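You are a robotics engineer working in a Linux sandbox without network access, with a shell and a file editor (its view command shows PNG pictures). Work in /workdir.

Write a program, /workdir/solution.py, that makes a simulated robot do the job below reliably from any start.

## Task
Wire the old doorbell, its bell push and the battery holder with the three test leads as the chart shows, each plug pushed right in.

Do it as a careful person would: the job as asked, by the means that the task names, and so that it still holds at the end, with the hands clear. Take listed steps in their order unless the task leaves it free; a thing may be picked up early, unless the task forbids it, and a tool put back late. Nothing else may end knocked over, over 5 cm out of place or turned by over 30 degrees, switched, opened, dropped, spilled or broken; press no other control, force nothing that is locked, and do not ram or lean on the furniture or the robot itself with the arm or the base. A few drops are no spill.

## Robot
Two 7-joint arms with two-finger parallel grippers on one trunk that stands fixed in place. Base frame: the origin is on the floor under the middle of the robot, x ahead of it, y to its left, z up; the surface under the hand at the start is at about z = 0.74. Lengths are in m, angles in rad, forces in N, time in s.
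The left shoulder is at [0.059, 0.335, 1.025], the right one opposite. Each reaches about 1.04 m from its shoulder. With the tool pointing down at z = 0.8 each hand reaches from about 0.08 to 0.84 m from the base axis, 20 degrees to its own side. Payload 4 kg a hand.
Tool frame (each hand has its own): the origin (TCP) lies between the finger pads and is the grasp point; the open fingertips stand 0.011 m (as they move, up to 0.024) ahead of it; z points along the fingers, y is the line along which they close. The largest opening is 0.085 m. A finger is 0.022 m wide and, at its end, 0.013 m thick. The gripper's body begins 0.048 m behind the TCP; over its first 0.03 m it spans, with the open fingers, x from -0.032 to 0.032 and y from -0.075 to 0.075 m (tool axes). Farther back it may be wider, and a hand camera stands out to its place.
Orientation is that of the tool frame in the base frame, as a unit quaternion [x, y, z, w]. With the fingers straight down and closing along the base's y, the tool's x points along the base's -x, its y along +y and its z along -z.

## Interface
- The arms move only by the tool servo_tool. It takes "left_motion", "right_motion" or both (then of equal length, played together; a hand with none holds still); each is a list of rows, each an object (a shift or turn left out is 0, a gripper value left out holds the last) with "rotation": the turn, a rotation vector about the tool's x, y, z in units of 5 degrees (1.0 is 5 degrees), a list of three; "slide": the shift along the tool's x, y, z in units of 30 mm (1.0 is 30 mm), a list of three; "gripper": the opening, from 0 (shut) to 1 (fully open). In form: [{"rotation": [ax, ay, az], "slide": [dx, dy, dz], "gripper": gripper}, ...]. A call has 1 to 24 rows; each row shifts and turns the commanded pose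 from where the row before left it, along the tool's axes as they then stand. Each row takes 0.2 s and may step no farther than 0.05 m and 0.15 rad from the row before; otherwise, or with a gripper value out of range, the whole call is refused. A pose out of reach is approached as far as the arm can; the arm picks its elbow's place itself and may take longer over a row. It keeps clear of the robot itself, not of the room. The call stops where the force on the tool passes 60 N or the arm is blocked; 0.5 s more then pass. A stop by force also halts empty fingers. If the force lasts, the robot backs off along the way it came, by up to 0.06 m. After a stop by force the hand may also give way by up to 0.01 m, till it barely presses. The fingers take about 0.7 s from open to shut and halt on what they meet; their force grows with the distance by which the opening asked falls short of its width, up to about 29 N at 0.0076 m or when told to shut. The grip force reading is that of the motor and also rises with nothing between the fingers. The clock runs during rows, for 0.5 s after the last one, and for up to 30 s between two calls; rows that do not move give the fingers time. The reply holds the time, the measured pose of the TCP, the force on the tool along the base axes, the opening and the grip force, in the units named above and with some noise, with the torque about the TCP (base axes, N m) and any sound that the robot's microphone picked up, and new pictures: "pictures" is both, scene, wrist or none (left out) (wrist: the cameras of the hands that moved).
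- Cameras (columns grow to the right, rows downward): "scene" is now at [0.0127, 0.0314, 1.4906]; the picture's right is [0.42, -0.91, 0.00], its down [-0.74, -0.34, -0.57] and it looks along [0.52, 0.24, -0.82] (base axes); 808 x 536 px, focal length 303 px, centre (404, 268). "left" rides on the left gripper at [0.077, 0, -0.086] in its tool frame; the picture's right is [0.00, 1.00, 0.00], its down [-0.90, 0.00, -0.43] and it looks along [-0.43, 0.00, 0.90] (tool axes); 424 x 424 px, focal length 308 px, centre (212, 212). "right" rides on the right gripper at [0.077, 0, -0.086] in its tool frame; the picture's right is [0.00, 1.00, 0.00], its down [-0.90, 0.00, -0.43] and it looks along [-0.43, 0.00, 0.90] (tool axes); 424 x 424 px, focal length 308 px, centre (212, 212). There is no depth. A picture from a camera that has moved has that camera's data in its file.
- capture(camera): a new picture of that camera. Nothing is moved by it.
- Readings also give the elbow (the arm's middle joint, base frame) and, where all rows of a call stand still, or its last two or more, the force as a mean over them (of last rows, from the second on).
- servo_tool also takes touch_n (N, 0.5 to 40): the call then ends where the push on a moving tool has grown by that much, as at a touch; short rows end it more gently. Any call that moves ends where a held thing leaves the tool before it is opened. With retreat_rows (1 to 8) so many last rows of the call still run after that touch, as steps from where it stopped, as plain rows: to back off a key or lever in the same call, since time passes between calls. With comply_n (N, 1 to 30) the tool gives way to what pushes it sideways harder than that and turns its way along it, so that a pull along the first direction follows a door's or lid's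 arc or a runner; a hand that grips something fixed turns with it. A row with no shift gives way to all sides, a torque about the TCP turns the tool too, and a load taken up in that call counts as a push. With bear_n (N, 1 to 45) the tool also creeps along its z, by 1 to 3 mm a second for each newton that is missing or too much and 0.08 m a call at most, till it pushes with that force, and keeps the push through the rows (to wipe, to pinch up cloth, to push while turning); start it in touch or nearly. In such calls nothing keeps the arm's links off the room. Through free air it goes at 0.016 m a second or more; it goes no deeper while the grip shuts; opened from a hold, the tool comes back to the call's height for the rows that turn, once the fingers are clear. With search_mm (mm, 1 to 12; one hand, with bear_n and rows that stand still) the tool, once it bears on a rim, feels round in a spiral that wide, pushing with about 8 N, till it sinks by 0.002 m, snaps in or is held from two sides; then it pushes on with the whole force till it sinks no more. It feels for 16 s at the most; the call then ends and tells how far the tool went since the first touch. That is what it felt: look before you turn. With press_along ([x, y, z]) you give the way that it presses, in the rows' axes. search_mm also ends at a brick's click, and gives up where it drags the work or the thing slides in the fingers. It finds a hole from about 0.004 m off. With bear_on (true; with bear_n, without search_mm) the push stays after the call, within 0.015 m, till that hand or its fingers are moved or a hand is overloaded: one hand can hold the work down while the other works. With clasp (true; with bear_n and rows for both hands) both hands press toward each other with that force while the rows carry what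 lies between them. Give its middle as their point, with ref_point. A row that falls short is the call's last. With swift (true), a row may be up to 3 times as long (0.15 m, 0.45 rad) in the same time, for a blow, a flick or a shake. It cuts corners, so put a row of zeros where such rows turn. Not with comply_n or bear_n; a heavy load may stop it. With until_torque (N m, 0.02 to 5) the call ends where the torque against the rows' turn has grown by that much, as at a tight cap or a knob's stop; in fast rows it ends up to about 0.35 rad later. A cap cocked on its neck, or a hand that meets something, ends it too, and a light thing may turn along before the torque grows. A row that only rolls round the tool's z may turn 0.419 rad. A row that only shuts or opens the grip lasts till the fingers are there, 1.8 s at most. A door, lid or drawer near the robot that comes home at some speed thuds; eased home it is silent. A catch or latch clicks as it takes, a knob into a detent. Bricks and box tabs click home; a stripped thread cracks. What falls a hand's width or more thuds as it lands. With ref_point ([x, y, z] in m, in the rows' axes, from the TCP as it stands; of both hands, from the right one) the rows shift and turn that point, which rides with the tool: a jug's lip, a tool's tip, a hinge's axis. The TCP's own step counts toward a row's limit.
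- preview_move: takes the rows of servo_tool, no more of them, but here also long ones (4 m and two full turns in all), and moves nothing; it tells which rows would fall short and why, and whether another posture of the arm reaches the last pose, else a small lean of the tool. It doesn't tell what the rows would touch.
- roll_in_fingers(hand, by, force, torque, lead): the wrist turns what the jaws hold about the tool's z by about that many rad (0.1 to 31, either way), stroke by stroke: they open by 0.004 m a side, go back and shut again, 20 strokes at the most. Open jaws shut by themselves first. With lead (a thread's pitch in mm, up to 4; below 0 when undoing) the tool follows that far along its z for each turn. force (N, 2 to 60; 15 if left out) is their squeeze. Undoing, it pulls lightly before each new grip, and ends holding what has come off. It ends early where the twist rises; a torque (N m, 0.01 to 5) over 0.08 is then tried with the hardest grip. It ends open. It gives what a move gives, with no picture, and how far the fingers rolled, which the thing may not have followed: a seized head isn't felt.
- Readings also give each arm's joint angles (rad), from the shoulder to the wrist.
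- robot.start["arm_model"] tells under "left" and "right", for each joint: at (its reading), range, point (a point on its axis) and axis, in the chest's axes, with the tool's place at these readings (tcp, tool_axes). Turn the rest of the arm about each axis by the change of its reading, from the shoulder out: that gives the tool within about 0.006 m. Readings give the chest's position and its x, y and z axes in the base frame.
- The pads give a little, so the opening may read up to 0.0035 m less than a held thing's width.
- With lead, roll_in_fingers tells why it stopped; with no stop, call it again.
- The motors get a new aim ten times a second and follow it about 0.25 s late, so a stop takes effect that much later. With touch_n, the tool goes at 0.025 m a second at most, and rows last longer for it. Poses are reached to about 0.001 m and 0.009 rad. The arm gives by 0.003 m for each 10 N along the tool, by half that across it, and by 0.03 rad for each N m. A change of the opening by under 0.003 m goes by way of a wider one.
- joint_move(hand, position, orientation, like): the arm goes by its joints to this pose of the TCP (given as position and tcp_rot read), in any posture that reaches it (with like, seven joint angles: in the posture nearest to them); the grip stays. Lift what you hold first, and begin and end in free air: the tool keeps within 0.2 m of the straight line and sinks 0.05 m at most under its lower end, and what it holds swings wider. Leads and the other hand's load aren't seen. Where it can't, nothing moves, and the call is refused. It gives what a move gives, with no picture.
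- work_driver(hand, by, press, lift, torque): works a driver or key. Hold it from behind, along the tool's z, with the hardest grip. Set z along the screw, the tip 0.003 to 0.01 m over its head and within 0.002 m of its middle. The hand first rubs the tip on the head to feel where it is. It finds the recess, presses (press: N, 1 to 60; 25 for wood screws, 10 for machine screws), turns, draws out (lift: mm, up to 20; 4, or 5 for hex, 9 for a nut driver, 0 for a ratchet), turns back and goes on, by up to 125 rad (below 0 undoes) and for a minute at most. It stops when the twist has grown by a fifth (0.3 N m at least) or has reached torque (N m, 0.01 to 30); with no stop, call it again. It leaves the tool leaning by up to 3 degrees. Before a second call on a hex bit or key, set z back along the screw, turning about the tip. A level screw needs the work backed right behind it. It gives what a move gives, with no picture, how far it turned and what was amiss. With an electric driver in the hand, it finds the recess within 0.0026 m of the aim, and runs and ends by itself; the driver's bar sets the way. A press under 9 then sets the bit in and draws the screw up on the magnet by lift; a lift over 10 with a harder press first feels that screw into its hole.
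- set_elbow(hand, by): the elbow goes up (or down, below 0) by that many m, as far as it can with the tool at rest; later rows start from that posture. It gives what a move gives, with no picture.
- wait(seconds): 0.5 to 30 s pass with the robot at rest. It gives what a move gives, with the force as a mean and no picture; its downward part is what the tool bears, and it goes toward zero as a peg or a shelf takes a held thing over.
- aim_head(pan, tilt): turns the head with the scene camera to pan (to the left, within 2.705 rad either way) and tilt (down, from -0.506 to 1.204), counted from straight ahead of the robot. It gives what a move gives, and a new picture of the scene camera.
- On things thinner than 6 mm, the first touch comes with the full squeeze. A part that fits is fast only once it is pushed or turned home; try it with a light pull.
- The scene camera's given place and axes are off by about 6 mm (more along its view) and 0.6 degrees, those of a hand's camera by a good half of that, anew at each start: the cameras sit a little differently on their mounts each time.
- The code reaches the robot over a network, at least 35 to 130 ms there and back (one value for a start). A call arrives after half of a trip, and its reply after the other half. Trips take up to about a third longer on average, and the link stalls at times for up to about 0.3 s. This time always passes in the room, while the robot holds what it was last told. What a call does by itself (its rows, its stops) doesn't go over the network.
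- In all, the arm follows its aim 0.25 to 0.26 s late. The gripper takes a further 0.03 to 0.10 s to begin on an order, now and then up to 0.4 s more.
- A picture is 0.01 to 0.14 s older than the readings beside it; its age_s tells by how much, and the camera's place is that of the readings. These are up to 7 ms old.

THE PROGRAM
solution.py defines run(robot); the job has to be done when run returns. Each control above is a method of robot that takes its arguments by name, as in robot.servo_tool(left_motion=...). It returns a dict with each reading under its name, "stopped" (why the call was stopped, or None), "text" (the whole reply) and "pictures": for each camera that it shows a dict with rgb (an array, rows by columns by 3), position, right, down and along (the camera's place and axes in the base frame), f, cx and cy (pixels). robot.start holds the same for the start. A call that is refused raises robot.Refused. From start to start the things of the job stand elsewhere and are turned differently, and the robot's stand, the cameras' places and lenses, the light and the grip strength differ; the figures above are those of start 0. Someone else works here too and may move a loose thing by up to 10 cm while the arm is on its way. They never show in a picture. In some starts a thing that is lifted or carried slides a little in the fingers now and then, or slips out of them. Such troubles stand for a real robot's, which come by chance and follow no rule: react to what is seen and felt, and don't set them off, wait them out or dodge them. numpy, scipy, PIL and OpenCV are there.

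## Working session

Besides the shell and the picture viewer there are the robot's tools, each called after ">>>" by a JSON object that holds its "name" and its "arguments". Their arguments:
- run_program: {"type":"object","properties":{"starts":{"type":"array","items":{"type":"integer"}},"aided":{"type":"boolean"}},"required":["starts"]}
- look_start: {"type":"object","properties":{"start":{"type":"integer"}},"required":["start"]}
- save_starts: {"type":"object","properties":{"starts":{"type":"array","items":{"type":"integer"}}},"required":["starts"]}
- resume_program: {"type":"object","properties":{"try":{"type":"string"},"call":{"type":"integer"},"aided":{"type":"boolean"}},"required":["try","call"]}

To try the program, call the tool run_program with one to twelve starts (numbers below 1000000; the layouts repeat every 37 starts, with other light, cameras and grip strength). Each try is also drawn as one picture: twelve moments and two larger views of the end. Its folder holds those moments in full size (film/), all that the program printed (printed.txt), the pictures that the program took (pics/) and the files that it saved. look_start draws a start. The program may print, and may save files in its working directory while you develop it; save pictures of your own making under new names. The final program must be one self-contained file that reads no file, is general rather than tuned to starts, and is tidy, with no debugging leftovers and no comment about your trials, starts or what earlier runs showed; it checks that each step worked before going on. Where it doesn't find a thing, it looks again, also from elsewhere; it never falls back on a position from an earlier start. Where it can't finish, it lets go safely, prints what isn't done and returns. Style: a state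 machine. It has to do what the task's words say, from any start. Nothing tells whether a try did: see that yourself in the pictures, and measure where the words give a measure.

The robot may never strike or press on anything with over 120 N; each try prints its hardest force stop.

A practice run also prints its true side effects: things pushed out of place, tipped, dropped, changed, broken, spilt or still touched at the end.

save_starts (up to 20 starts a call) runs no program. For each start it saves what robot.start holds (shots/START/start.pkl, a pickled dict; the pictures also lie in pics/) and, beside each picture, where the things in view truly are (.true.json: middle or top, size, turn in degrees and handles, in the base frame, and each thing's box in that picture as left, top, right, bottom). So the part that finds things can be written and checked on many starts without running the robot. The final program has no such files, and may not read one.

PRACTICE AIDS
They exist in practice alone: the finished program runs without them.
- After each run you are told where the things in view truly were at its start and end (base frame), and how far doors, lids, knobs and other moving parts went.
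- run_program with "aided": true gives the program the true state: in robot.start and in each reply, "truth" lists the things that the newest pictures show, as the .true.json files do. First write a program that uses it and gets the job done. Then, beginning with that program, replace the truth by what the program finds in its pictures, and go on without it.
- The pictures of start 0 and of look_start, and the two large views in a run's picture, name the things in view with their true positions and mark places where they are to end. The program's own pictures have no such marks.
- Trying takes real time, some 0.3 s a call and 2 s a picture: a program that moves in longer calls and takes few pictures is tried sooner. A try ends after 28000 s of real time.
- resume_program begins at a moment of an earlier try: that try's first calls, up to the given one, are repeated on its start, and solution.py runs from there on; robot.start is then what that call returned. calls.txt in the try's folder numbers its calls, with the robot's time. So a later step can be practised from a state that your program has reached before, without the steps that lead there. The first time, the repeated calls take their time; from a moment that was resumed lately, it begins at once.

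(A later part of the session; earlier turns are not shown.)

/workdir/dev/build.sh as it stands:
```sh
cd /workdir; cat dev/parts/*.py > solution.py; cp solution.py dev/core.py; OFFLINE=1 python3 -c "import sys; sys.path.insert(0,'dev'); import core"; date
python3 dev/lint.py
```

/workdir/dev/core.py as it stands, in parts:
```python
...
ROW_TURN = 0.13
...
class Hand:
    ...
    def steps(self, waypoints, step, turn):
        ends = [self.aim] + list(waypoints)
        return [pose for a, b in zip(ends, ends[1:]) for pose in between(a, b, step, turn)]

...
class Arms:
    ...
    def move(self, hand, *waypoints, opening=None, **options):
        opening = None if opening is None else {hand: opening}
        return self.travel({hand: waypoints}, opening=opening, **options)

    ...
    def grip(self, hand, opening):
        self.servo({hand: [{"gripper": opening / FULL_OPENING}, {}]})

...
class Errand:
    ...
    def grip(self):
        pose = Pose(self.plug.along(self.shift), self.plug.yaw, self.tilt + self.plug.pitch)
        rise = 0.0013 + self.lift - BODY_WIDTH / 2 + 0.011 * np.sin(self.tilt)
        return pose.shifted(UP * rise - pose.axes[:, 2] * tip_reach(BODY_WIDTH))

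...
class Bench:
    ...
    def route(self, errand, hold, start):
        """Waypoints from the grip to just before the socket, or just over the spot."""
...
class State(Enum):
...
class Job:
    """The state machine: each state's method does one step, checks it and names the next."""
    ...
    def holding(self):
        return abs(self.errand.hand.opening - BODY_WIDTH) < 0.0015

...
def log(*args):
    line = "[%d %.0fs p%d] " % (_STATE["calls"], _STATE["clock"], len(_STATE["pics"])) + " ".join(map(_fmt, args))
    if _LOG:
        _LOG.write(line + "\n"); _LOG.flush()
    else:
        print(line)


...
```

```bash
cd /workdir && cat > dev/parts/95_inject.py <<'E'


# ---- development only: drop the plug at a random point of the carry
_rng = np.random.default_rng()
_carry, _drops = Job.carry, [0]


def _carry2(self):
    errand, hand = self.errand, self.errand.hand
    if _drops[0] < 3 and _rng.random() < 0.45:
        _drops[0] += 1
        poses = hand.steps(self.bench.route(errand, self.hold, hand.aim), 0.02, ROW_TURN)
        n = int(_rng.integers(1, len(poses) + 1))
        self.arms.move(hand, *poses[:n], step=0.03, touch_n=8.0)
        self.arms.grip(hand, 0.03)
        self.arms.grip(hand, 0.0)
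        log("INJECT", n, len(poses), round(hand.opening, 4))
        if poses[n:]:
            self.arms.move(hand, *poses[n:], step=0.03, touch_n=8.0)
        self.hindered.clear()
        return State.LET_GO if not self.holding() else State.ALIGN if errand.spot is None else State.SET_DOWN
    return _carry(self)


Job.carry = _carry2
E
sh dev/build.sh
```

```text
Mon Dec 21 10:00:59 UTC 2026
unused: []
unused members: []
```

>>> {"name": "run_program", "arguments": {"starts": [40,42,44,46,50,53,58,62,64,67]}}

```text
start 40: the program ran to its end; ended at 410 s after 230 calls; force stops 0; side effects: none; picture: runs/019_start40/film.png
truly, at the start (base frame, m): red test lead middle [0.553, -0.039, 0.743]; red test plug middle [0.627, 0.032, 0.747], turned -84.0 degrees; red test plug middle [0.663, -0.08, 0.747], turned -82.0 degrees; blue test lead middle [0.588, 0.168, 0.743]; blue test plug middle [0.682, 0.226, 0.747], turned -91.0 degrees; blue test plug middle [0.679, 0.106, 0.747], turned -91.0 degrees; yellow test lead middle [0.529, 0.111, 0.742]; yellow test plug middle [0.688, 0.343, 0.747], turned -93.0 degrees; yellow test plug middle [0.658, -0.139, 0.747], turned -97.0 degrees
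truly, at the end (base frame, m): red test lead middle [0.621, 0.115, 0.765]; red test plug middle [0.713, 0.183, 0.776], turned -90.0 degrees; red test plug middle [0.712, 0.047, 0.776], turned -90.0 degrees; blue test lead middle [0.622, -0.075, 0.765]; blue test plug middle [0.712, -0.007, 0.776], turned -90.0 degrees; blue test plug middle [0.712, -0.143, 0.776], turned -90.0 degrees; yellow test lead middle [0.564, 0.032, 0.751]; yellow test plug middle [0.713, 0.237, 0.776], turned -90.0 degrees; yellow test plug middle [0.712, -0.197, 0.776], turned -90.0 degrees
All six plugs are in.

start 42: the program ran to its end; ended at 431 s after 246 calls; force stops 0; side effects: none; picture: runs/019_start42/film.png
truly, at the start (base frame, m): red test lead middle [0.497, 0.018, 0.743]; red test plug middle [0.607, 0.029, 0.747], turned -117.0 degrees; red test plug middle [0.553, -0.078, 0.747], turned -117.0 degrees; blue test lead middle [0.507, 0.172, 0.743]; blue test plug middle [0.613, 0.204, 0.747], turned -106.0 degrees; blue test plug middle [0.58, 0.089, 0.747], turned -106.0 degrees; yellow test lead middle [0.65, 0.151, 0.742]; yellow test plug middle [0.772, 0.379, 0.747], turned -98.0 degrees; yellow test plug middle [0.701, -0.101, 0.747], turned -98.0 degrees
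truly, at the end (base frame, m): red test lead middle [0.621, 0.115, 0.765]; red test plug middle [0.712, 0.183, 0.776], turned -90.0 degrees; red test plug middle [0.712, 0.047, 0.776], turned -90.0 degrees; blue test lead middle [0.622, -0.076, 0.765]; blue test plug middle [0.712, -0.007, 0.776], turned -90.0 degrees; blue test plug middle [0.712, -0.143, 0.776], turned -90.0 degrees; yellow test lead middle [0.611, 0.04, 0.75]; yellow test plug middle [0.713, 0.237, 0.776], turned -90.0 degrees; yellow test plug middle [0.712, -0.197, 0.776], turned -90.0 degrees
All six plugs are in.

start 44: the program ran to its end; ended at 401 s after 236 calls; force stops 0; side effects: none; picture: runs/019_start44/film.png
truly, at the start (base frame, m): red test lead middle [0.44, 0.15, 0.743]; red test plug middle [0.542, 0.194, 0.747], turned -99.0 degrees; red test plug middle [0.523, 0.075, 0.747], turned -99.0 degrees; blue test lead middle [0.395, 0.218, 0.744]; blue test plug middle [0.502, 0.245, 0.747], turned -109.0 degrees; blue test plug middle [0.463, 0.131, 0.747], turned -109.0 degrees; yellow test lead middle [0.35, 0.065, 0.742]; yellow test plug middle [0.45, 0.323, 0.747], turned -82.0 degrees; yellow test plug middle [0.515, -0.158, 0.747], turned -82.0 degrees
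truly, at the end (base frame, m): red test lead middle [0.471, 0.215, 0.764]; red test plug middle [0.563, 0.283, 0.776], turned -90.0 degrees; red test plug middle [0.562, 0.147, 0.776], turned -90.0 degrees; blue test lead middle [0.472, 0.025, 0.765]; blue test plug middle [0.562, 0.093, 0.776], turned -90.0 degrees; blue test plug middle [0.562, -0.043, 0.776], turned -90.0 degrees; yellow test lead middle [0.409, 0.116, 0.75]; yellow test plug middle [0.563, 0.337, 0.776], turned -90.0 degrees; yellow test plug middle [0.562, -0.097, 0.776], turned -90.0 degrees; brown reel insulator middle [0.47, -0.67, 0.754], turned -90.0 degrees; wiring chart middle [0.818, 0.248, 0.873], turned -79.0 degrees
All six plugs are in.

start 46: the program ran to its end; ended at 480 s after 281 calls; force stops 0; side effects: none; picture: runs/019_start46/film.png
truly, at the start (base frame, m): red test lead middle [0.518, -0.046, 0.743]; red test plug middle [0.61, 0.016, 0.747], turned -89.0 degrees; red test plug middle [0.613, -0.104, 0.747], turned -89.0 degrees; blue test lead middle [0.593, 0.197, 0.743]; blue test plug middle [0.678, 0.268, 0.747], turned -83.0 degrees; blue test plug middle [0.692, 0.148, 0.747], turned -83.0 degrees; yellow test lead middle [0.46, 0.044, 0.742]; yellow test plug middle [0.607, 0.279, 0.747], turned -93.0 degrees; yellow test plug middle [0.579, -0.206, 0.747], turned -93.0 degrees
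truly, at the end (base frame, m): red test lead middle [0.621, 0.165, 0.764]; red test plug middle [0.713, 0.233, 0.776], turned -90.0 degrees; red test plug middle [0.712, 0.097, 0.776], turned -90.0 degrees; blue test lead middle [0.622, -0.025, 0.765]; blue test plug middle [0.712, 0.043, 0.776], turned -90.0 degrees; blue test plug middle [0.712, -0.093, 0.776], turned -90.0 degrees; yellow test lead middle [0.558, 0.076, 0.751]; yellow test plug middle [0.712, 0.287, 0.776], turned -90.0 degrees; yellow test plug middle [0.712, -0.147, 0.776], turned -90.0 degrees
All six plugs are in.

start 50: the program ran to its end; ended at 430 s after 256 calls; force stops 0; side effects: none; picture: runs/019_start50/film.png
truly, at the start (base frame, m): red test lead middle [0.577, -0.072, 0.743]; red test plug middle [0.687, -0.06, 0.747], turned -117.0 degrees; red test plug middle [0.633, -0.167, 0.747], turned -117.0 degrees; blue test lead middle [0.503, 0.153, 0.743]; blue test plug middle [0.599, 0.208, 0.747], turned -94.0 degrees; blue test plug middle [0.592, 0.088, 0.747], turned -93.0 degrees; yellow test lead middle [0.469, 0.088, 0.742]; yellow test plug middle [0.66, 0.289, 0.747], turned -104.0 degrees; yellow test plug middle [0.54, -0.181, 0.747], turned -104.0 degrees
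truly, at the end (base frame, m): red test lead middle [0.622, 0.115, 0.764]; red test plug middle [0.713, 0.183, 0.776], turned -90.0 degrees; red test plug middle [0.712, 0.047, 0.776], turned -90.0 degrees; blue test lead middle [0.622, -0.075, 0.765]; blue test plug middle [0.712, -0.007, 0.776], turned -90.0 degrees; blue test plug middle [0.712, -0.143, 0.776], turned -90.0 degrees; yellow test lead middle [0.558, 0.011, 0.751]; yellow test plug middle [0.713, 0.237, 0.776], turned -90.0 degrees; yellow test plug middle [0.712, -0.197, 0.776], turned -90.0 degrees
All six plugs are in.

start 53: the program ran to its end; ended at 463 s after 248 calls; force stops 0; side effects: none; picture: runs/019_start53/film.png
truly, at the start (base frame, m): red test lead middle [0.474, -0.173, 0.745]; red test plug middle [0.581, -0.145, 0.747], turned -108.0 degrees; red test plug middle [0.545, -0.258, 0.747], turned -107.0 degrees; blue test lead middle [0.515, 0.037, 0.743]; blue test plug middle [0.588, 0.119, 0.747], turned -74.0 degrees; blue test plug middle [0.62, 0.004, 0.747], turned -74.0 degrees; yellow test lead middle [0.502, -0.208, 0.743]; yellow test plug middle [0.588, 0.056, 0.747], turned -80.0 degrees; yellow test plug middle [0.679, -0.421, 0.747], turned -79.0 degrees
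truly, at the end (base frame, m): red test lead middle [0.571, 0.015, 0.765]; red test plug middle [0.663, 0.083, 0.776], turned -90.0 degrees; red test plug middle [0.662, -0.053, 0.776], turned -90.0 degrees; blue test lead middle [0.573, -0.176, 0.761]; blue test plug middle [0.662, -0.107, 0.776], turned -90.0 degrees; blue test plug middle [0.662, -0.243, 0.776], turned -90.0 degrees; yellow test lead middle [0.538, -0.06, 0.752]; yellow test plug middle [0.662, 0.137, 0.776], turned -90.0 degrees; yellow test plug middle [0.662, -0.297, 0.776], turned -90.0 degrees
All six plugs are in.

start 58: the program ran to its end; ended at 438 s after 249 calls; force stops 0; side effects: none; picture: runs/019_start58/film.png
truly, at the start (base frame, m): red test lead middle [0.393, -0.076, 0.744]; red test plug middle [0.452, 0.018, 0.747], turned -65.0 degrees; red test plug middle [0.504, -0.093, 0.747], turned -67.0 degrees; blue test lead middle [0.436, 0.055, 0.743]; blue test plug middle [0.528, 0.116, 0.747], turned -90.0 degrees; blue test plug middle [0.528, -0.004, 0.747], turned -90.0 degrees; yellow test lead middle [0.356, 0.159, 0.742]; yellow test plug middle [0.437, 0.424, 0.747], turned -78.0 degrees; yellow test plug middle [0.537, -0.051, 0.747], turned -78.0 degrees; wiring chart middle [0.802, 0.169, 0.873], turned -72.0 degrees
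truly, at the end (base frame, m): red test lead middle [0.472, 0.165, 0.761]; red test plug middle [0.563, 0.233, 0.776], turned -90.0 degrees; red test plug middle [0.563, 0.097, 0.776], turned -90.0 degrees; blue test lead middle [0.472, -0.025, 0.765]; blue test plug middle [0.562, 0.043, 0.776], turned -90.0 degrees; blue test plug middle [0.562, -0.093, 0.776], turned -90.0 degrees; yellow test lead middle [0.439, 0.048, 0.752]; yellow test plug middle [0.563, 0.287, 0.776], turned -90.0 degrees; yellow test plug middle [0.562, -0.147, 0.776], turned -90.0 degrees
All six plugs are in.

start 62: the program ran to its end; ended at 467 s after 260 calls; force stops 0; side effects: none; picture: runs/019_start62/film.png
truly, at the start (base frame, m): red test lead middle [0.417, 0.003, 0.743]; red test plug middle [0.508, 0.067, 0.747], turned -87.0 degrees; red test plug middle [0.513, -0.053, 0.747], turned -87.0 degrees; blue test lead middle [0.47, 0.129, 0.743]; blue test plug middle [0.528, 0.216, 0.747], turned -62.0 degrees; blue test plug middle [0.584, 0.11, 0.747], turned -62.0 degrees; yellow test lead middle [0.593, 0.152, 0.742]; yellow test plug middle [0.72, 0.357, 0.747], turned -102.0 degrees; yellow test plug middle [0.616, -0.117, 0.747], turned -102.0 degrees
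truly, at the end (base frame, m): red test lead middle [0.583, 0.141, 0.76]; red test plug middle [0.663, 0.233, 0.776], turned -90.0 degrees; red test plug middle [0.662, 0.097, 0.776], turned -89.0 degrees; blue test lead middle [0.606, 0.004, 0.762]; blue test plug middle [0.662, 0.043, 0.776], turned 90.0 degrees; blue test plug middle [0.662, -0.093, 0.776], turned 90.0 degrees; yellow test lead middle [0.57, 0.098, 0.75]; yellow test plug middle [0.663, 0.287, 0.776], turned -90.0 degrees; yellow test plug middle [0.662, -0.147, 0.776], turned -90.0 degrees
All six plugs are in.

start 64: the program ran to its end; ended at 522 s after 290 calls; force stops 0; side effects: none; picture: runs/019_start64/film.png
truly, at the start (base frame, m): red test lead middle [0.429, 0.008, 0.744]; red test plug middle [0.538, -0.005, 0.747], turned -131.0 degrees; red test plug middle [0.463, -0.099, 0.747], turned -130.0 degrees; blue test lead middle [0.465, 0.058, 0.743]; blue test plug middle [0.508, 0.159, 0.747], turned -56.0 degrees; blue test plug middle [0.575, 0.059, 0.747], turned -56.0 degrees; yellow test lead middle [0.381, -0.14, 0.743]; yellow test plug middle [0.501, 0.111, 0.747], turned -87.0 degrees; yellow test plug middle [0.528, -0.375, 0.747], turned -87.0 degrees; wiring chart middle [0.817, -0.052, 0.873], turned -101.0 degrees
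truly, at the end (base frame, m): red test lead middle [0.471, 0.065, 0.765]; red test plug middle [0.563, 0.133, 0.776], turned -90.0 degrees; red test plug middle [0.562, -0.003, 0.776], turned -90.0 degrees; blue test lead middle [0.471, -0.124, 0.765]; blue test plug middle [0.561, -0.057, 0.776], turned -90.0 degrees; blue test plug middle [0.562, -0.193, 0.776], turned -90.0 degrees; yellow test lead middle [0.411, -0.026, 0.751]; yellow test plug middle [0.562, 0.187, 0.776], turned -90.0 degrees; yellow test plug middle [0.562, -0.247, 0.776], turned -90.0 degrees
All six plugs are in.

start 67: the program ran to its end; ended at 494 s after 267 calls; force stops 0; side effects: none; picture: runs/019_start67/film.png
truly, at the start (base frame, m): red test lead middle [0.421, -0.108, 0.743]; red test plug middle [0.494, -0.024, 0.747], turned -74.0 degrees; red test plug middle [0.527, -0.14, 0.747], turned -74.0 degrees; blue test lead middle [0.392, 0.05, 0.743]; blue test plug middle [0.463, 0.134, 0.747], turned -73.0 degrees; blue test plug middle [0.498, 0.019, 0.747], turned -73.0 degrees; yellow test lead middle [0.47, -0.107, 0.747]; yellow test plug middle [0.544, 0.132, 0.747], turned -86.0 degrees; yellow test plug middle [0.574, -0.352, 0.747], turned -86.0 degrees; wiring chart middle [0.865, 0.142, 0.873], turned -97.0 degrees
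truly, at the end (base frame, m): red test lead middle [0.521, 0.115, 0.765]; red test plug middle [0.612, 0.183, 0.776], turned -90.0 degrees; red test plug middle [0.612, 0.047, 0.776], turned -90.0 degrees; blue test lead middle [0.522, -0.075, 0.764]; blue test plug middle [0.612, -0.007, 0.776], turned -90.0 degrees; blue test plug middle [0.612, -0.143, 0.776], turned -90.0 degrees; yellow test lead middle [0.472, 0.027, 0.751]; yellow test plug middle [0.612, 0.237, 0.776], turned -90.0 degrees; yellow test plug middle [0.612, -0.197, 0.776], turned -90.0 degrees
All six plugs are in.
```

```bash
cd /workdir && ls dev dev/parts runs | head -150 && cat dev/build.sh && wc -l dev/parts/*
```

```text
dev:
ba1.py
boards.py
build.sh
col.py
core.py
ed.py
ent.py
keep
lay.py
ld.py
lib0.py
lint.py
m1.py
mont.py
parts
sheet.py
show.py
summ.py
t_dim.py
t_hold.py
t_plan.py
t_plug.py
t_ring.py
t_x.py
t_y.py

dev/parts:
00_head.py
10_view.py
20_sockets.py
30_plugs.py
40_arms.py
45_plan.py
50_job.py
90_debug.py
95_inject.py

runs:
002_start1
004_start3
005_start3
006_start3
007_start3
008_start3
009_start0
009_start14
009_start16
009_start18
009_start19
009_start21
009_start23
009_start29
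009_start30
009_start33
009_start5
009_start8
010_start3
011_start3
012_start3
013_start13
013_start20
013_start22
013_start3
014_start13
014_start20
014_start22
014_start3
015_start0
015_start1
015_start19
015_start2
015_start25
015_start27
015_start29
015_start30
015_start36
015_start5
015_start6
015_start7
016_start11
016_start12
016_start14
016_start16
016_start17
016_start18
016_start19
016_start21
016_start26
016_start27
016_start4
016_start9
017_start10
017_start15
017_start23
017_start24
017_start28
017_start31
017_start32
017_start33
017_start34
017_start35
017_start56
017_start8
018_start1016
018_start123456
018_start2015
018_start250011
018_start3026
018_start4013
018_start500021
018_start5003
018_start6060
018_start70004
018_start81234
018_start999001
019_start40
019_start42
019_start44
019_start46
019_start50
019_start53
019_start58
019_start62
019_start64
019_start67
cd /workdir; cat dev/parts/*.py > solution.py; cp solution.py dev/core.py; OFFLINE=1 python3 -c "import sys; sys.path.insert(0,'dev'); import core"; date
python3 dev/lint.py
  134 dev/parts/00_head.py
   81 dev/parts/10_view.py
  153 dev/parts/20_sockets.py
  270 dev/parts/30_plugs.py
  204 dev/parts/40_arms.py
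  323 dev/parts/45_plan.py
  444 dev/parts/50_job.py
   81 dev/parts/90_debug.py
   25 dev/parts/95_inject.py
 1715 total
```

```bash
cd /workdir && python3 dev/summ.py 19 | cut -c1-260 | head -120
```

```text
019_start40 cal n20 e0.26 | p12 yy-2>0L14 INJECT 5 12 0.0002 | p16 yy-7>5R14 | p22 yy8>0L14 INJECT 6 11 0 | p26 by-2>4R32 | p32 by56>3L14 PARK sh13 z0.7518p1 INJECT 5 7 0 | p36 by38>3L14 h6 sh-10 cov | p42 ry7>1L14 | p48 ry-36>2L14 | p54 yy2>0L14 elbow 0.253 G
019_start42 L cal n20 e0.13 | p14 yy-8>0L20 | p20 yy-8>5R14 INJECT 11 12 0.0003 | p24 yy-9>5R14 INJECT 1 9 0 | p28 by-16>4L14 PARK INJECT 5 5 0.0002 | p32 ry-26>1L14 | p38 ry-78>2R20 | p44 yy-6>5R14 PARK touch | p48 by-23>4R14 | p54 by46>3L20 L | p60 yy-19>5R1
019_start44 cal n20 e0.25 | p14 yy8>5R14 INJECT 9 10 0.0001 | p18 yy9>0L14 | p24 yy23>5L14 | p30 by-19>4R14 | p36 by68>3L14 | p42 ry-6>1L14 | p48 ry-18>2R14 INJECT 3 9 0 | p52 ry-13>2L14 touch MISS0.2 touch MISS0.2 NOSNAP13.3/23N elbow 0.326 INSPECT | real 586
019_start46 cal n20 e0.22 L | p12 yy-4>5R14 | p18 yy-4>0L14 h70 sh-13 lift L | p24 by6>4L14 PARK INJECT 8 10 0 | p28 by-28>4L14 PARK | p32 ry2>1L14 !stopped in row 5 (left hand): the held thing left the tool; the commanded pose is now the None INJECT 14 18 0.0
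019_start50 cal n20 e0.41 | p12 yy-15>0L14 INJECT 2 9 0 | p16 yy-13>5R14 INJECT 2 12 0 | p20 yy-13>0L14 INJECT 6 9 0.0001 | p24 yy-14>5R14 touch GAP5:-1.8m0.86 | p30 yy-9>0L14 | p36 by-3>4L14 PARK touch L | p40 ry-27>1L26 | p46 ry-67>2R20 | p52 by-11>4R14 | p5
019_start53 L cal n20 e0.23 | p12 yy11>5R14 INJECT 1 15 0 | p16 yy10>0L14 INJECT 9 11 0.0001 | p20 yy-11>5R14 | p26 yy22>0L14 touch short3 INJECT 6 9 0 | p30 yy22>0L14 touch short5 | p36 by16>4L14 PARK | p40 ry-57>1R20 | p46 ry-71>2R14 | p52 by-4>4R14 | p58 by
019_start58 cal n20 e0.27 | p12 yy12>0L14 touch INJECT 13 14 0 | p16 yy12>5L14 | p22 yy-28>0L14 | p28 ry31>1L14 h317 sh2 lift | p32 ry32>1L14 PARK h141 sh13 lift | p36 by0>4L14 | p42 by34>3L14 INJECT 11 11 0.0002 | p46 by6>3L14 INJECT 5 7 0 | p50 by9>3L14 | p5
019_start62 cal n20 e0.18 L | p12 yy-12>0L26 sh-4 INJECT 2 14 0.0002 | p16 yy-12>5R14 | p22 yy-13>0L20 | p28 by28>4R14 !None thud INJECT 10 16 0 | p32 by8>4R14 h111 sh2 lift !None thud INJECT 4 11 0.0002 | p36 ry3>1L14 | p42 ry-96>2R20 sh2 lift SLID[-0.8 -4.9]
019_start64 L cal n20 e0.19 L L | p12 yy3>5R14 | p18 yy2>0L14 sh2 | p24 by33>4L38 PARK hinf sh-16 L | p30 TUG <b short0.1 open3.2 | p32 by16>4L14 PARK INJECT 2 9 0 | p36 ry-15>1R20 h1882 sh-13 | p40 by16>4R14 INJECT 4 20 0 | p44 by20>4R14 sh2 | p50 by70>3L14 P
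019_start67 L cal n20 e0.26 L | p12 yy4>5R14 INJECT 8 14 0 | p16 yy4>0L14 INJECT 1 12 0 !stopped in row 1 (left hand): the held thing left the tool; the commanded pose is now the None | p20 yy32>5R14 | p26 yy1>0L14 INJECT 1 12 0.0004 | p30 yy-1>0R14 PARK | p34
```

```bash
cd /workdir && cat dev/parts/00_head.py dev/parts/10_view.py dev/parts/20_sockets.py
```

```text
"""Wire the doorbell test circuit: three leads, six banana plugs, six sockets.

The hand cameras find the sockets and are calibrated on them. Then one plug at
a time is found, gripped from above, measured in the fingers and pushed in until
it snaps home. `Job` at the end of the file is the state machine.
"""
from collections import Counter
from copy import copy
from dataclasses import dataclass, replace
from enum import Enum, auto
from itertools import combinations, islice, product

import cv2
import numpy as np
from scipy import ndimage
from scipy.optimize import least_squares, minimize
from scipy.spatial.transform import Rotation

# Sizes of the things, in m.
TABLE_Z = 0.74
SOCKET_HEIGHT = 0.036
SOCKET_SPACING = 0.054
RING_RADII = (0.0025, 0.0045, 0.0075)    # hole, inner and outer edge of the brass
DEVICE_SIZE = (0.075, 0.100, 0.063)      # depth, width, height
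BODY_LENGTH, BODY_WIDTH, BODY_ROUNDING = 0.030, 0.014, 0.0013
PIN_LENGTH, BOOT_LENGTH, BOOT_RADII = 0.0185, 0.010, (0.0044, 0.003)
CABLE_RADIUS = 0.0022
FULL_OPENING = 0.085
TABLE_DEPTH = 0.29                       # from the devices' fronts to the near edge

COLOURS = ("red", "blue", "yellow")
TERMINALS = ("bell push A", "bell push B", "battery +", "battery -", "bell C", "bell D")
# The chart: the colour of the lead at each of the terminals above.
CHART = ("yellow", "red", "red", "blue", "blue", "yellow")

UP = np.array([0.0, 0.0, 1.0])


# ---------------------------------------------------------------- geometry

def heading(yaw):
    return np.array([np.cos(yaw), np.sin(yaw), 0.0])


def bearing(vector):
    return np.arctan2(vector[1], vector[0])


def unit(vector):
    return vector / (np.linalg.norm(vector) + 1e-12)


def wrap(angle):
    return (angle + np.pi) % (2 * np.pi) - np.pi


def frame(yaw, pitch=0.0, roll=0.0):
    """Axes with x at this yaw, raised by pitch, and rolled about x."""
    return Rotation.from_euler("ZYX", [yaw, -pitch, roll]).as_matrix()


def grid(*axes):
    """All points with these coordinates, as rows."""
    return np.array(list(product(*axes)), float)


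def outline_distance(pixels, corners):
    """Signed distance of pixels from the convex hull of corners; below 0 inside."""
    start = corners[cv2.convexHull(corners.astype(np.float32), returnPoints=False).ravel()]
    edge = np.roll(start, -1, axis=0) - start
    dx, dy = pixels[:, :1] - start[:, 0], pixels[:, 1:] - start[:, 1]
    along = np.clip((dx * edge[:, 0] + dy * edge[:, 1]) / ((edge ** 2).sum(1) + 1e-12), 0, 1)
    distance = np.sqrt(((dx - along * edge[:, 0]) ** 2 + (dy - along * edge[:, 1]) ** 2).min(1))
    inside = (edge[:, 0] * dy - edge[:, 1] * dx >= 0).all(1)
    return np.where(inside, -distance, distance)


@dataclass
class Box:
    """A box from corner `low` to corner `high`, in the given origin and axes."""
    origin: np.ndarray
    axes: np.ndarray
    low: tuple
    high: tuple

    def points(self, step=1.0):
        ticks = [np.linspace(a, b, 2 + int(abs(b - a) / step)) for a, b in zip(self.low, self.high)]
        return self.origin + np.stack(np.meshgrid(*ticks), -1).reshape(-1, 3) @ self.axes.T

    def distance(self, points):
        """Signed distance of the points from the box; below 0 inside."""
        local = (points - self.origin) @ self.axes
        out = np.maximum(np.minimum(self.low, self.high) - local,
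                         local - np.maximum(self.low, self.high))
        return np.linalg.norm(np.maximum(out, 0), axis=-1) + np.minimum(out.max(-1), 0)


@dataclass
class Pose:
    """A pose of the tool. At yaw 0 its camera looks ahead; tilt swings the tips forward."""
    position: np.ndarray
    yaw: float = 0.0
    tilt: float = 0.0

    @property
    def axes(self):
        return frame(self.yaw, self.tilt) * [-1, 1, -1]

    def shifted(self, by):
        return replace(self, position=self.position + by)


def tip_reach(opening):
    """How far the fingertips stand ahead of the TCP at this opening."""
    return np.sqrt(0.0575 ** 2 - (opening / 2 - 0.0055) ** 2) - 0.0335


def finger_boxes(position, axes, opening):
    tip, half = tip_reach(opening), opening / 2
    return [Box(position, axes, (-0.011, side * half, tip - 0.0375),
                (0.011, side * (half + 0.0135), tip)) for side in (1, -1)]


def hand_boxes(pose, opening):
    """Fingers, knuckles, links, palm and camera."""
    tip, half = tip_reach(opening), opening / 2
    parts = [((-0.014, -half - 0.022, tip - 0.048), (0.014, half + 0.022, tip - 0.038)),
             ((-0.018, -half - 0.036, tip - 0.070), (0.018, half + 0.036, tip - 0.046)),
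             ((-0.020, -0.068, -0.085), (0.020, 0.068, -0.050)),
             ((-0.037, -0.043, -0.140), (0.037, 0.043, -0.060)),
             ((0.060, -0.020, -0.115), (0.100, 0.020, -0.075))]
    return (finger_boxes(pose.position, pose.axes, opening)
            + [Box(pose.position, pose.axes, low, high) for low, high in parts])


# ---------------------------------------------------------------- pictures

class View:
    """A picture with its camera; `mount` corrects the camera's place and turn."""

    def __init__(self, picture, mount=np.zeros(6)):
        self.picture = picture
        self.rgb = picture["rgb"]
        self.focal = picture["f"]
        self.centre = np.array([picture["cx"], picture["cy"]]) - 0.5
        left, _, right = np.linalg.svd(
            np.array([picture["right"], picture["down"], picture["along"]]).T)
        given = left @ right
        self.position = picture["position"] + given @ mount[:3]
        self.axes = given @ Rotation.from_rotvec(mount[3:]).as_matrix()

    def depth(self, points):
        return (points - self.position) @ self.axes[:, 2]

    def project(self, points):
        local = (points - self.position) @ self.axes
        return local[..., :2] / np.maximum(local[..., 2:], 1e-3) * self.focal + self.centre

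    def on_level(self, pixels, z):
        """Where the rays through the pixels come down to the height z."""
        flat = (np.asarray(pixels) - self.centre) / self.focal
        rays = np.concatenate([flat, np.ones_like(flat[..., :1])], -1) @ self.axes.T
        return self.position + rays * (z - self.position[2]) / np.minimum(rays[..., 2:], -1e-3)

    def sample(self, image, points, outside=0.0):
        """The image's values at the points (an array of rows, or a grid of them)."""
        pixels = np.moveaxis(self.project(points)[..., ::-1], -1, 0)
        if image.ndim == 2:
            return ndimage.map_coordinates(image, pixels, order=1, cval=outside)
        return np.stack([ndimage.map_coordinates(image[..., k], pixels, order=1, cval=outside)
                         for k in range(image.shape[2])], -1)

    def covered(self, shapes, margin=0):
        """Mask of the pixels covered by convex shapes, each given by its corners."""
        mask = np.zeros(self.rgb.shape[:2], np.uint8)
        for corners in shapes:
            if self.depth(corners).min() > 0.01:
                hull = cv2.convexHull(np.round(self.project(corners)).astype(np.int32))
                cv2.fillConvexPoly(mask, hull, 1)
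        return cv2.dilate(mask, np.ones((2 * margin + 1,) * 2, np.uint8)) > 0


def ramp(value, low, high):
    return np.clip((value - low) / (high - low), 0, 1)


class ColourView(View):
    """A view split into the leads' colours, judged against the table's colour."""

    def __init__(self, picture, mount, table_colour, fingers):
        super().__init__(picture, mount)
        self.relative = (self.rgb.astype(np.float32) + 4) / (table_colour + 4).astype(np.float32)
        smooth = cv2.GaussianBlur(self.relative, (0, 0), 0.6)
        reddish = np.log(smooth[..., 0] / smooth[..., 1])
        bluish = np.log(smooth[..., 2] / smooth[..., 1])
        lit = ramp(smooth.max(2), 0.22, 0.34)
        self.masks = {
            "red": ramp(reddish + 0.8 * np.minimum(bluish, 0.1), 0.25, 0.6) * lit,
            "blue": ramp(0.7 * bluish - 0.45 * reddish, 0.27, 0.48) * lit,
            "yellow": ramp(-bluish - 1.2 * np.maximum(reddish - 0.15, 0), 0.3, 0.68) * lit}
        self.hidden = self.covered([box.points() for box in fingers], 2) | (lit < 0.5)
        self.others = {colour: ndimage.binary_dilation(
            sum(mask for name, mask in self.masks.items() if name != colour) > 0.4)
            for colour in COLOURS}

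    def trusted(self, colour):
        """Weight of each pixel as evidence for or against this colour."""
        return 1.0 - (self.others[colour] | self.hidden)

    def without(self, boxes):
        """This view with what the boxes cover taken as unseen."""
        view, cover = copy(self), self.covered([box.points() for box in boxes], 1)
        view.hidden = self.hidden | cover
        view.masks = {colour: mask * ~cover for colour, mask in self.masks.items()}
        return view

# ---------------------------------------------------------------- sockets

RING_STEP = 0.00075


def ring_cues(view):
    """Two images in which a socket stands out: brassiness and brightness."""
    rgb = view.rgb.astype(np.float32)
    rgb *= 128 / np.median(rgb[:rgb.shape[0] // 2].reshape(-1, 3), axis=0)
    return rgb @ np.float32([-0.3, 1.3, -1]), rgb.mean(2)


def ring_scores(view, xs, ys):
    """How much each place (x, y) at socket height looks like a ring facing the robot."""
    ticks = np.arange(-14, 15) * RING_STEP
    radius = np.hypot(*np.meshgrid(ticks, ticks))
    hole, inner, outer = RING_RADII
    brass = cv2.GaussianBlur(np.float32((radius > inner) & (radius < outer)), (0, 0), 1.2)
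    dark = cv2.GaussianBlur(np.float32(radius > hole), (0, 0), 1.5)[9:-9, 9:-9]
    span = np.concatenate([ys[0] + ticks[:14], ys, ys[-1] + ticks[15:]])
    y, z = np.meshgrid(span, TABLE_Z + SOCKET_HEIGHT + ticks)
    brassy, bright = ring_cues(view)
    scores = []
    for x in xs:
        face = np.stack([np.full_like(y, x), y, z], -1)
        ring = cv2.matchTemplate(view.sample(brassy, face), brass, cv2.TM_CCOEFF_NORMED)[0]
        middle = view.sample(bright, face[9:-9, 9:-9])
        centre = cv2.matchTemplate(middle, dark, cv2.TM_CCOEFF_NORMED)[0]
        scores.append(np.maximum(ring, 0) * (0.6 + 0.4 * np.clip(centre, 0, 1)))
    return np.array(scores)


def socket_pairs(view):
    """Middles of the socket pairs in a view, each with a score."""
    xs, ys = np.arange(0.45, 0.92, 0.0015), np.arange(-0.6, 0.6, RING_STEP)
    single = ndimage.maximum_filter(ring_scores(view, xs, ys), (5, 5))
    half = round(SOCKET_SPACING / 2 / RING_STEP)
    pair = np.minimum(np.roll(single, half, 1), np.roll(single, -half, 1))
    pair = ndimage.gaussian_filter(pair, 1.0)
    peaks = np.argwhere((pair == ndimage.maximum_filter(pair, (21, 41))) & (pair > 0.48))
    return [(np.array([xs[i], ys[j], TABLE_Z + SOCKET_HEIGHT]), pair[i, j]) for i, j in peaks]


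def device_row(pairs):
    """The middles of the best three evenly spaced pairs in a row, from the left; or None."""
    best, best_score = None, 0.0
    for triple in combinations(sorted(pairs, key=lambda pair: -pair[0][1]), 3):
        left, middle, right = (pair[0] for pair in triple)
        width = left - right
        score = sum(pair[1] for pair in triple)
        if (0.24 < width[1] < 0.56 and abs(width[0]) < 0.3 * width[1]
                and np.linalg.norm((left + right) / 2 - middle) < 0.035 and score > best_score):
            best, best_score = np.array([left, middle, right]), score
    return best


def ring_pixel(view, guess, leeway):
    """The pixel of the centre of the socket ring near `guess`, or None."""
    xs = guess[0] + np.arange(-leeway, leeway, 0.001)
    ys = guess[1] + np.arange(-leeway, leeway, RING_STEP)
    scores = ring_scores(view, xs, ys)
    i, j = np.unravel_index(scores.argmax(), scores.shape)
    if scores[i, j] < 0.5:
        return None
    rough = np.array([xs[i], ys[j], TABLE_Z + SOCKET_HEIGHT])
    ticks = np.arange(-27, 28) / 3000
    disc = grid([0.0], ticks, ticks)
    disc = disc[np.linalg.norm(disc, axis=1) < ticks[-1]]
    band = (np.linalg.norm(disc, axis=1) * 3000 + 0.5).astype(int)
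    image = cv2.GaussianBlur(view.rgb.astype(np.float32), (0, 0), 0.6)

    def centre(shift_mm):
        return rough + np.r_[0, shift_mm] / 1000

    def asymmetry(shift_mm):
        values = view.sample(image, centre(shift_mm) + disc)
        means = np.stack([np.bincount(band, v) for v in values.T], 1) / np.bincount(band)[:, None]
        return np.abs(values - means[band]).mean()

    shift = minimize(asymmetry, [0, 0], method="Nelder-Mead", options={
        "initial_simplex": [[0, 0], [0.6, 0], [0, 0.6]], "xatol": 0.01, "fatol": 1.0}).x
    return view.project(centre(shift)) if np.linalg.norm(shift) < 2.5 else None


def adjust(sightings, sockets):
    """Fit the six sockets and both camera mounts to (hand, picture, socket, pixel) sightings.

    Gives the sockets, the mounts by hand and each sighting's error in pixels.
    """
    def unpack(values):
        return values[12:].reshape(6, 3), {"left": values[:6], "right": values[6:12]}

    def errors(values):
        places, mounts = unpack(values)
        return np.array([View(picture, mounts[hand]).project(places[k]) - pixel
                         for hand, picture, k, pixel in sightings])

    def residuals(values):
        places, _ = unpack(values)
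        return np.concatenate([
            errors(values).ravel() / 0.15,
            values[:12] / np.tile([0.008] * 3 + [0.015] * 3, 2),
            (places[:, 2] - places[:, 2].mean()) / 0.0003,
            (places[:, 2] - TABLE_Z - SOCKET_HEIGHT) / 0.002,
            (np.linalg.norm(places[::2] - places[1::2], axis=1) - SOCKET_SPACING) / 0.0003,
            (places - sockets).ravel() / 0.05])

    values = np.concatenate([np.zeros(12), sockets.ravel()])
    for loss in ("soft_l1", "cauchy"):
        values = least_squares(residuals, values, loss=loss, f_scale=2.0, x_scale=0.001).x
    return *unpack(values), np.linalg.norm(errors(values), axis=1)


class Board:
    """The three devices, known by their six sockets (from the left)."""

    def __init__(self, sockets):
        self.sockets = sockets
        self.table_z = sockets[:, 2].mean() - SOCKET_HEIGHT
        self.origin = np.r_[sockets[:, :2].mean(0), self.table_z]
        self.yaw = self.facing(sockets[0], sockets[-1])
        self.axes = frame(self.yaw)
        depth, width, height = DEVICE_SIZE
        self.boxes = []
        for left, right in zip(sockets[::2], sockets[1::2]):
            foot = np.r_[(left + right)[:2] / 2, self.table_z]
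            axes = frame(self.facing(left, right))
            self.boxes += [
                Box(foot, axes, (0, -width / 2, 0), (depth, width / 2, height)),
                Box(foot, axes, (0.012, -0.036, 0), (depth, 0.036, 0.098)),        # button, gong
                Box(foot, axes, (0.024, -0.072, 0), (0.050, 0.072, 0.006))]        # screw tabs
        self.housings = self.boxes[::3] + self.boxes[1::3]
        self.boxes.append(Box(self.origin, self.axes, (0.09, -0.5, 0), (0.4, 0.5, 0.3)))  # the chart

    @staticmethod
    def facing(left, right):
        return np.arctan2(right[0] - left[0], left[1] - right[1])

    def socket_yaw(self, k):
        return self.facing(self.sockets[k - k % 2], self.sockets[k - k % 2 + 1])

    def local(self, points):
        """Points as (beyond the devices' fronts, left of the middle, above the table)."""
        return (points - self.origin) @ self.axes

    def place(self, ahead, left, height):
        return self.origin + self.axes @ [ahead, left, height]


    def on_table(self, point):
        """The middle of a plug that lies flat on the table under this point."""
        return np.r_[point[:2], self.table_z + BODY_WIDTH / 2]
```

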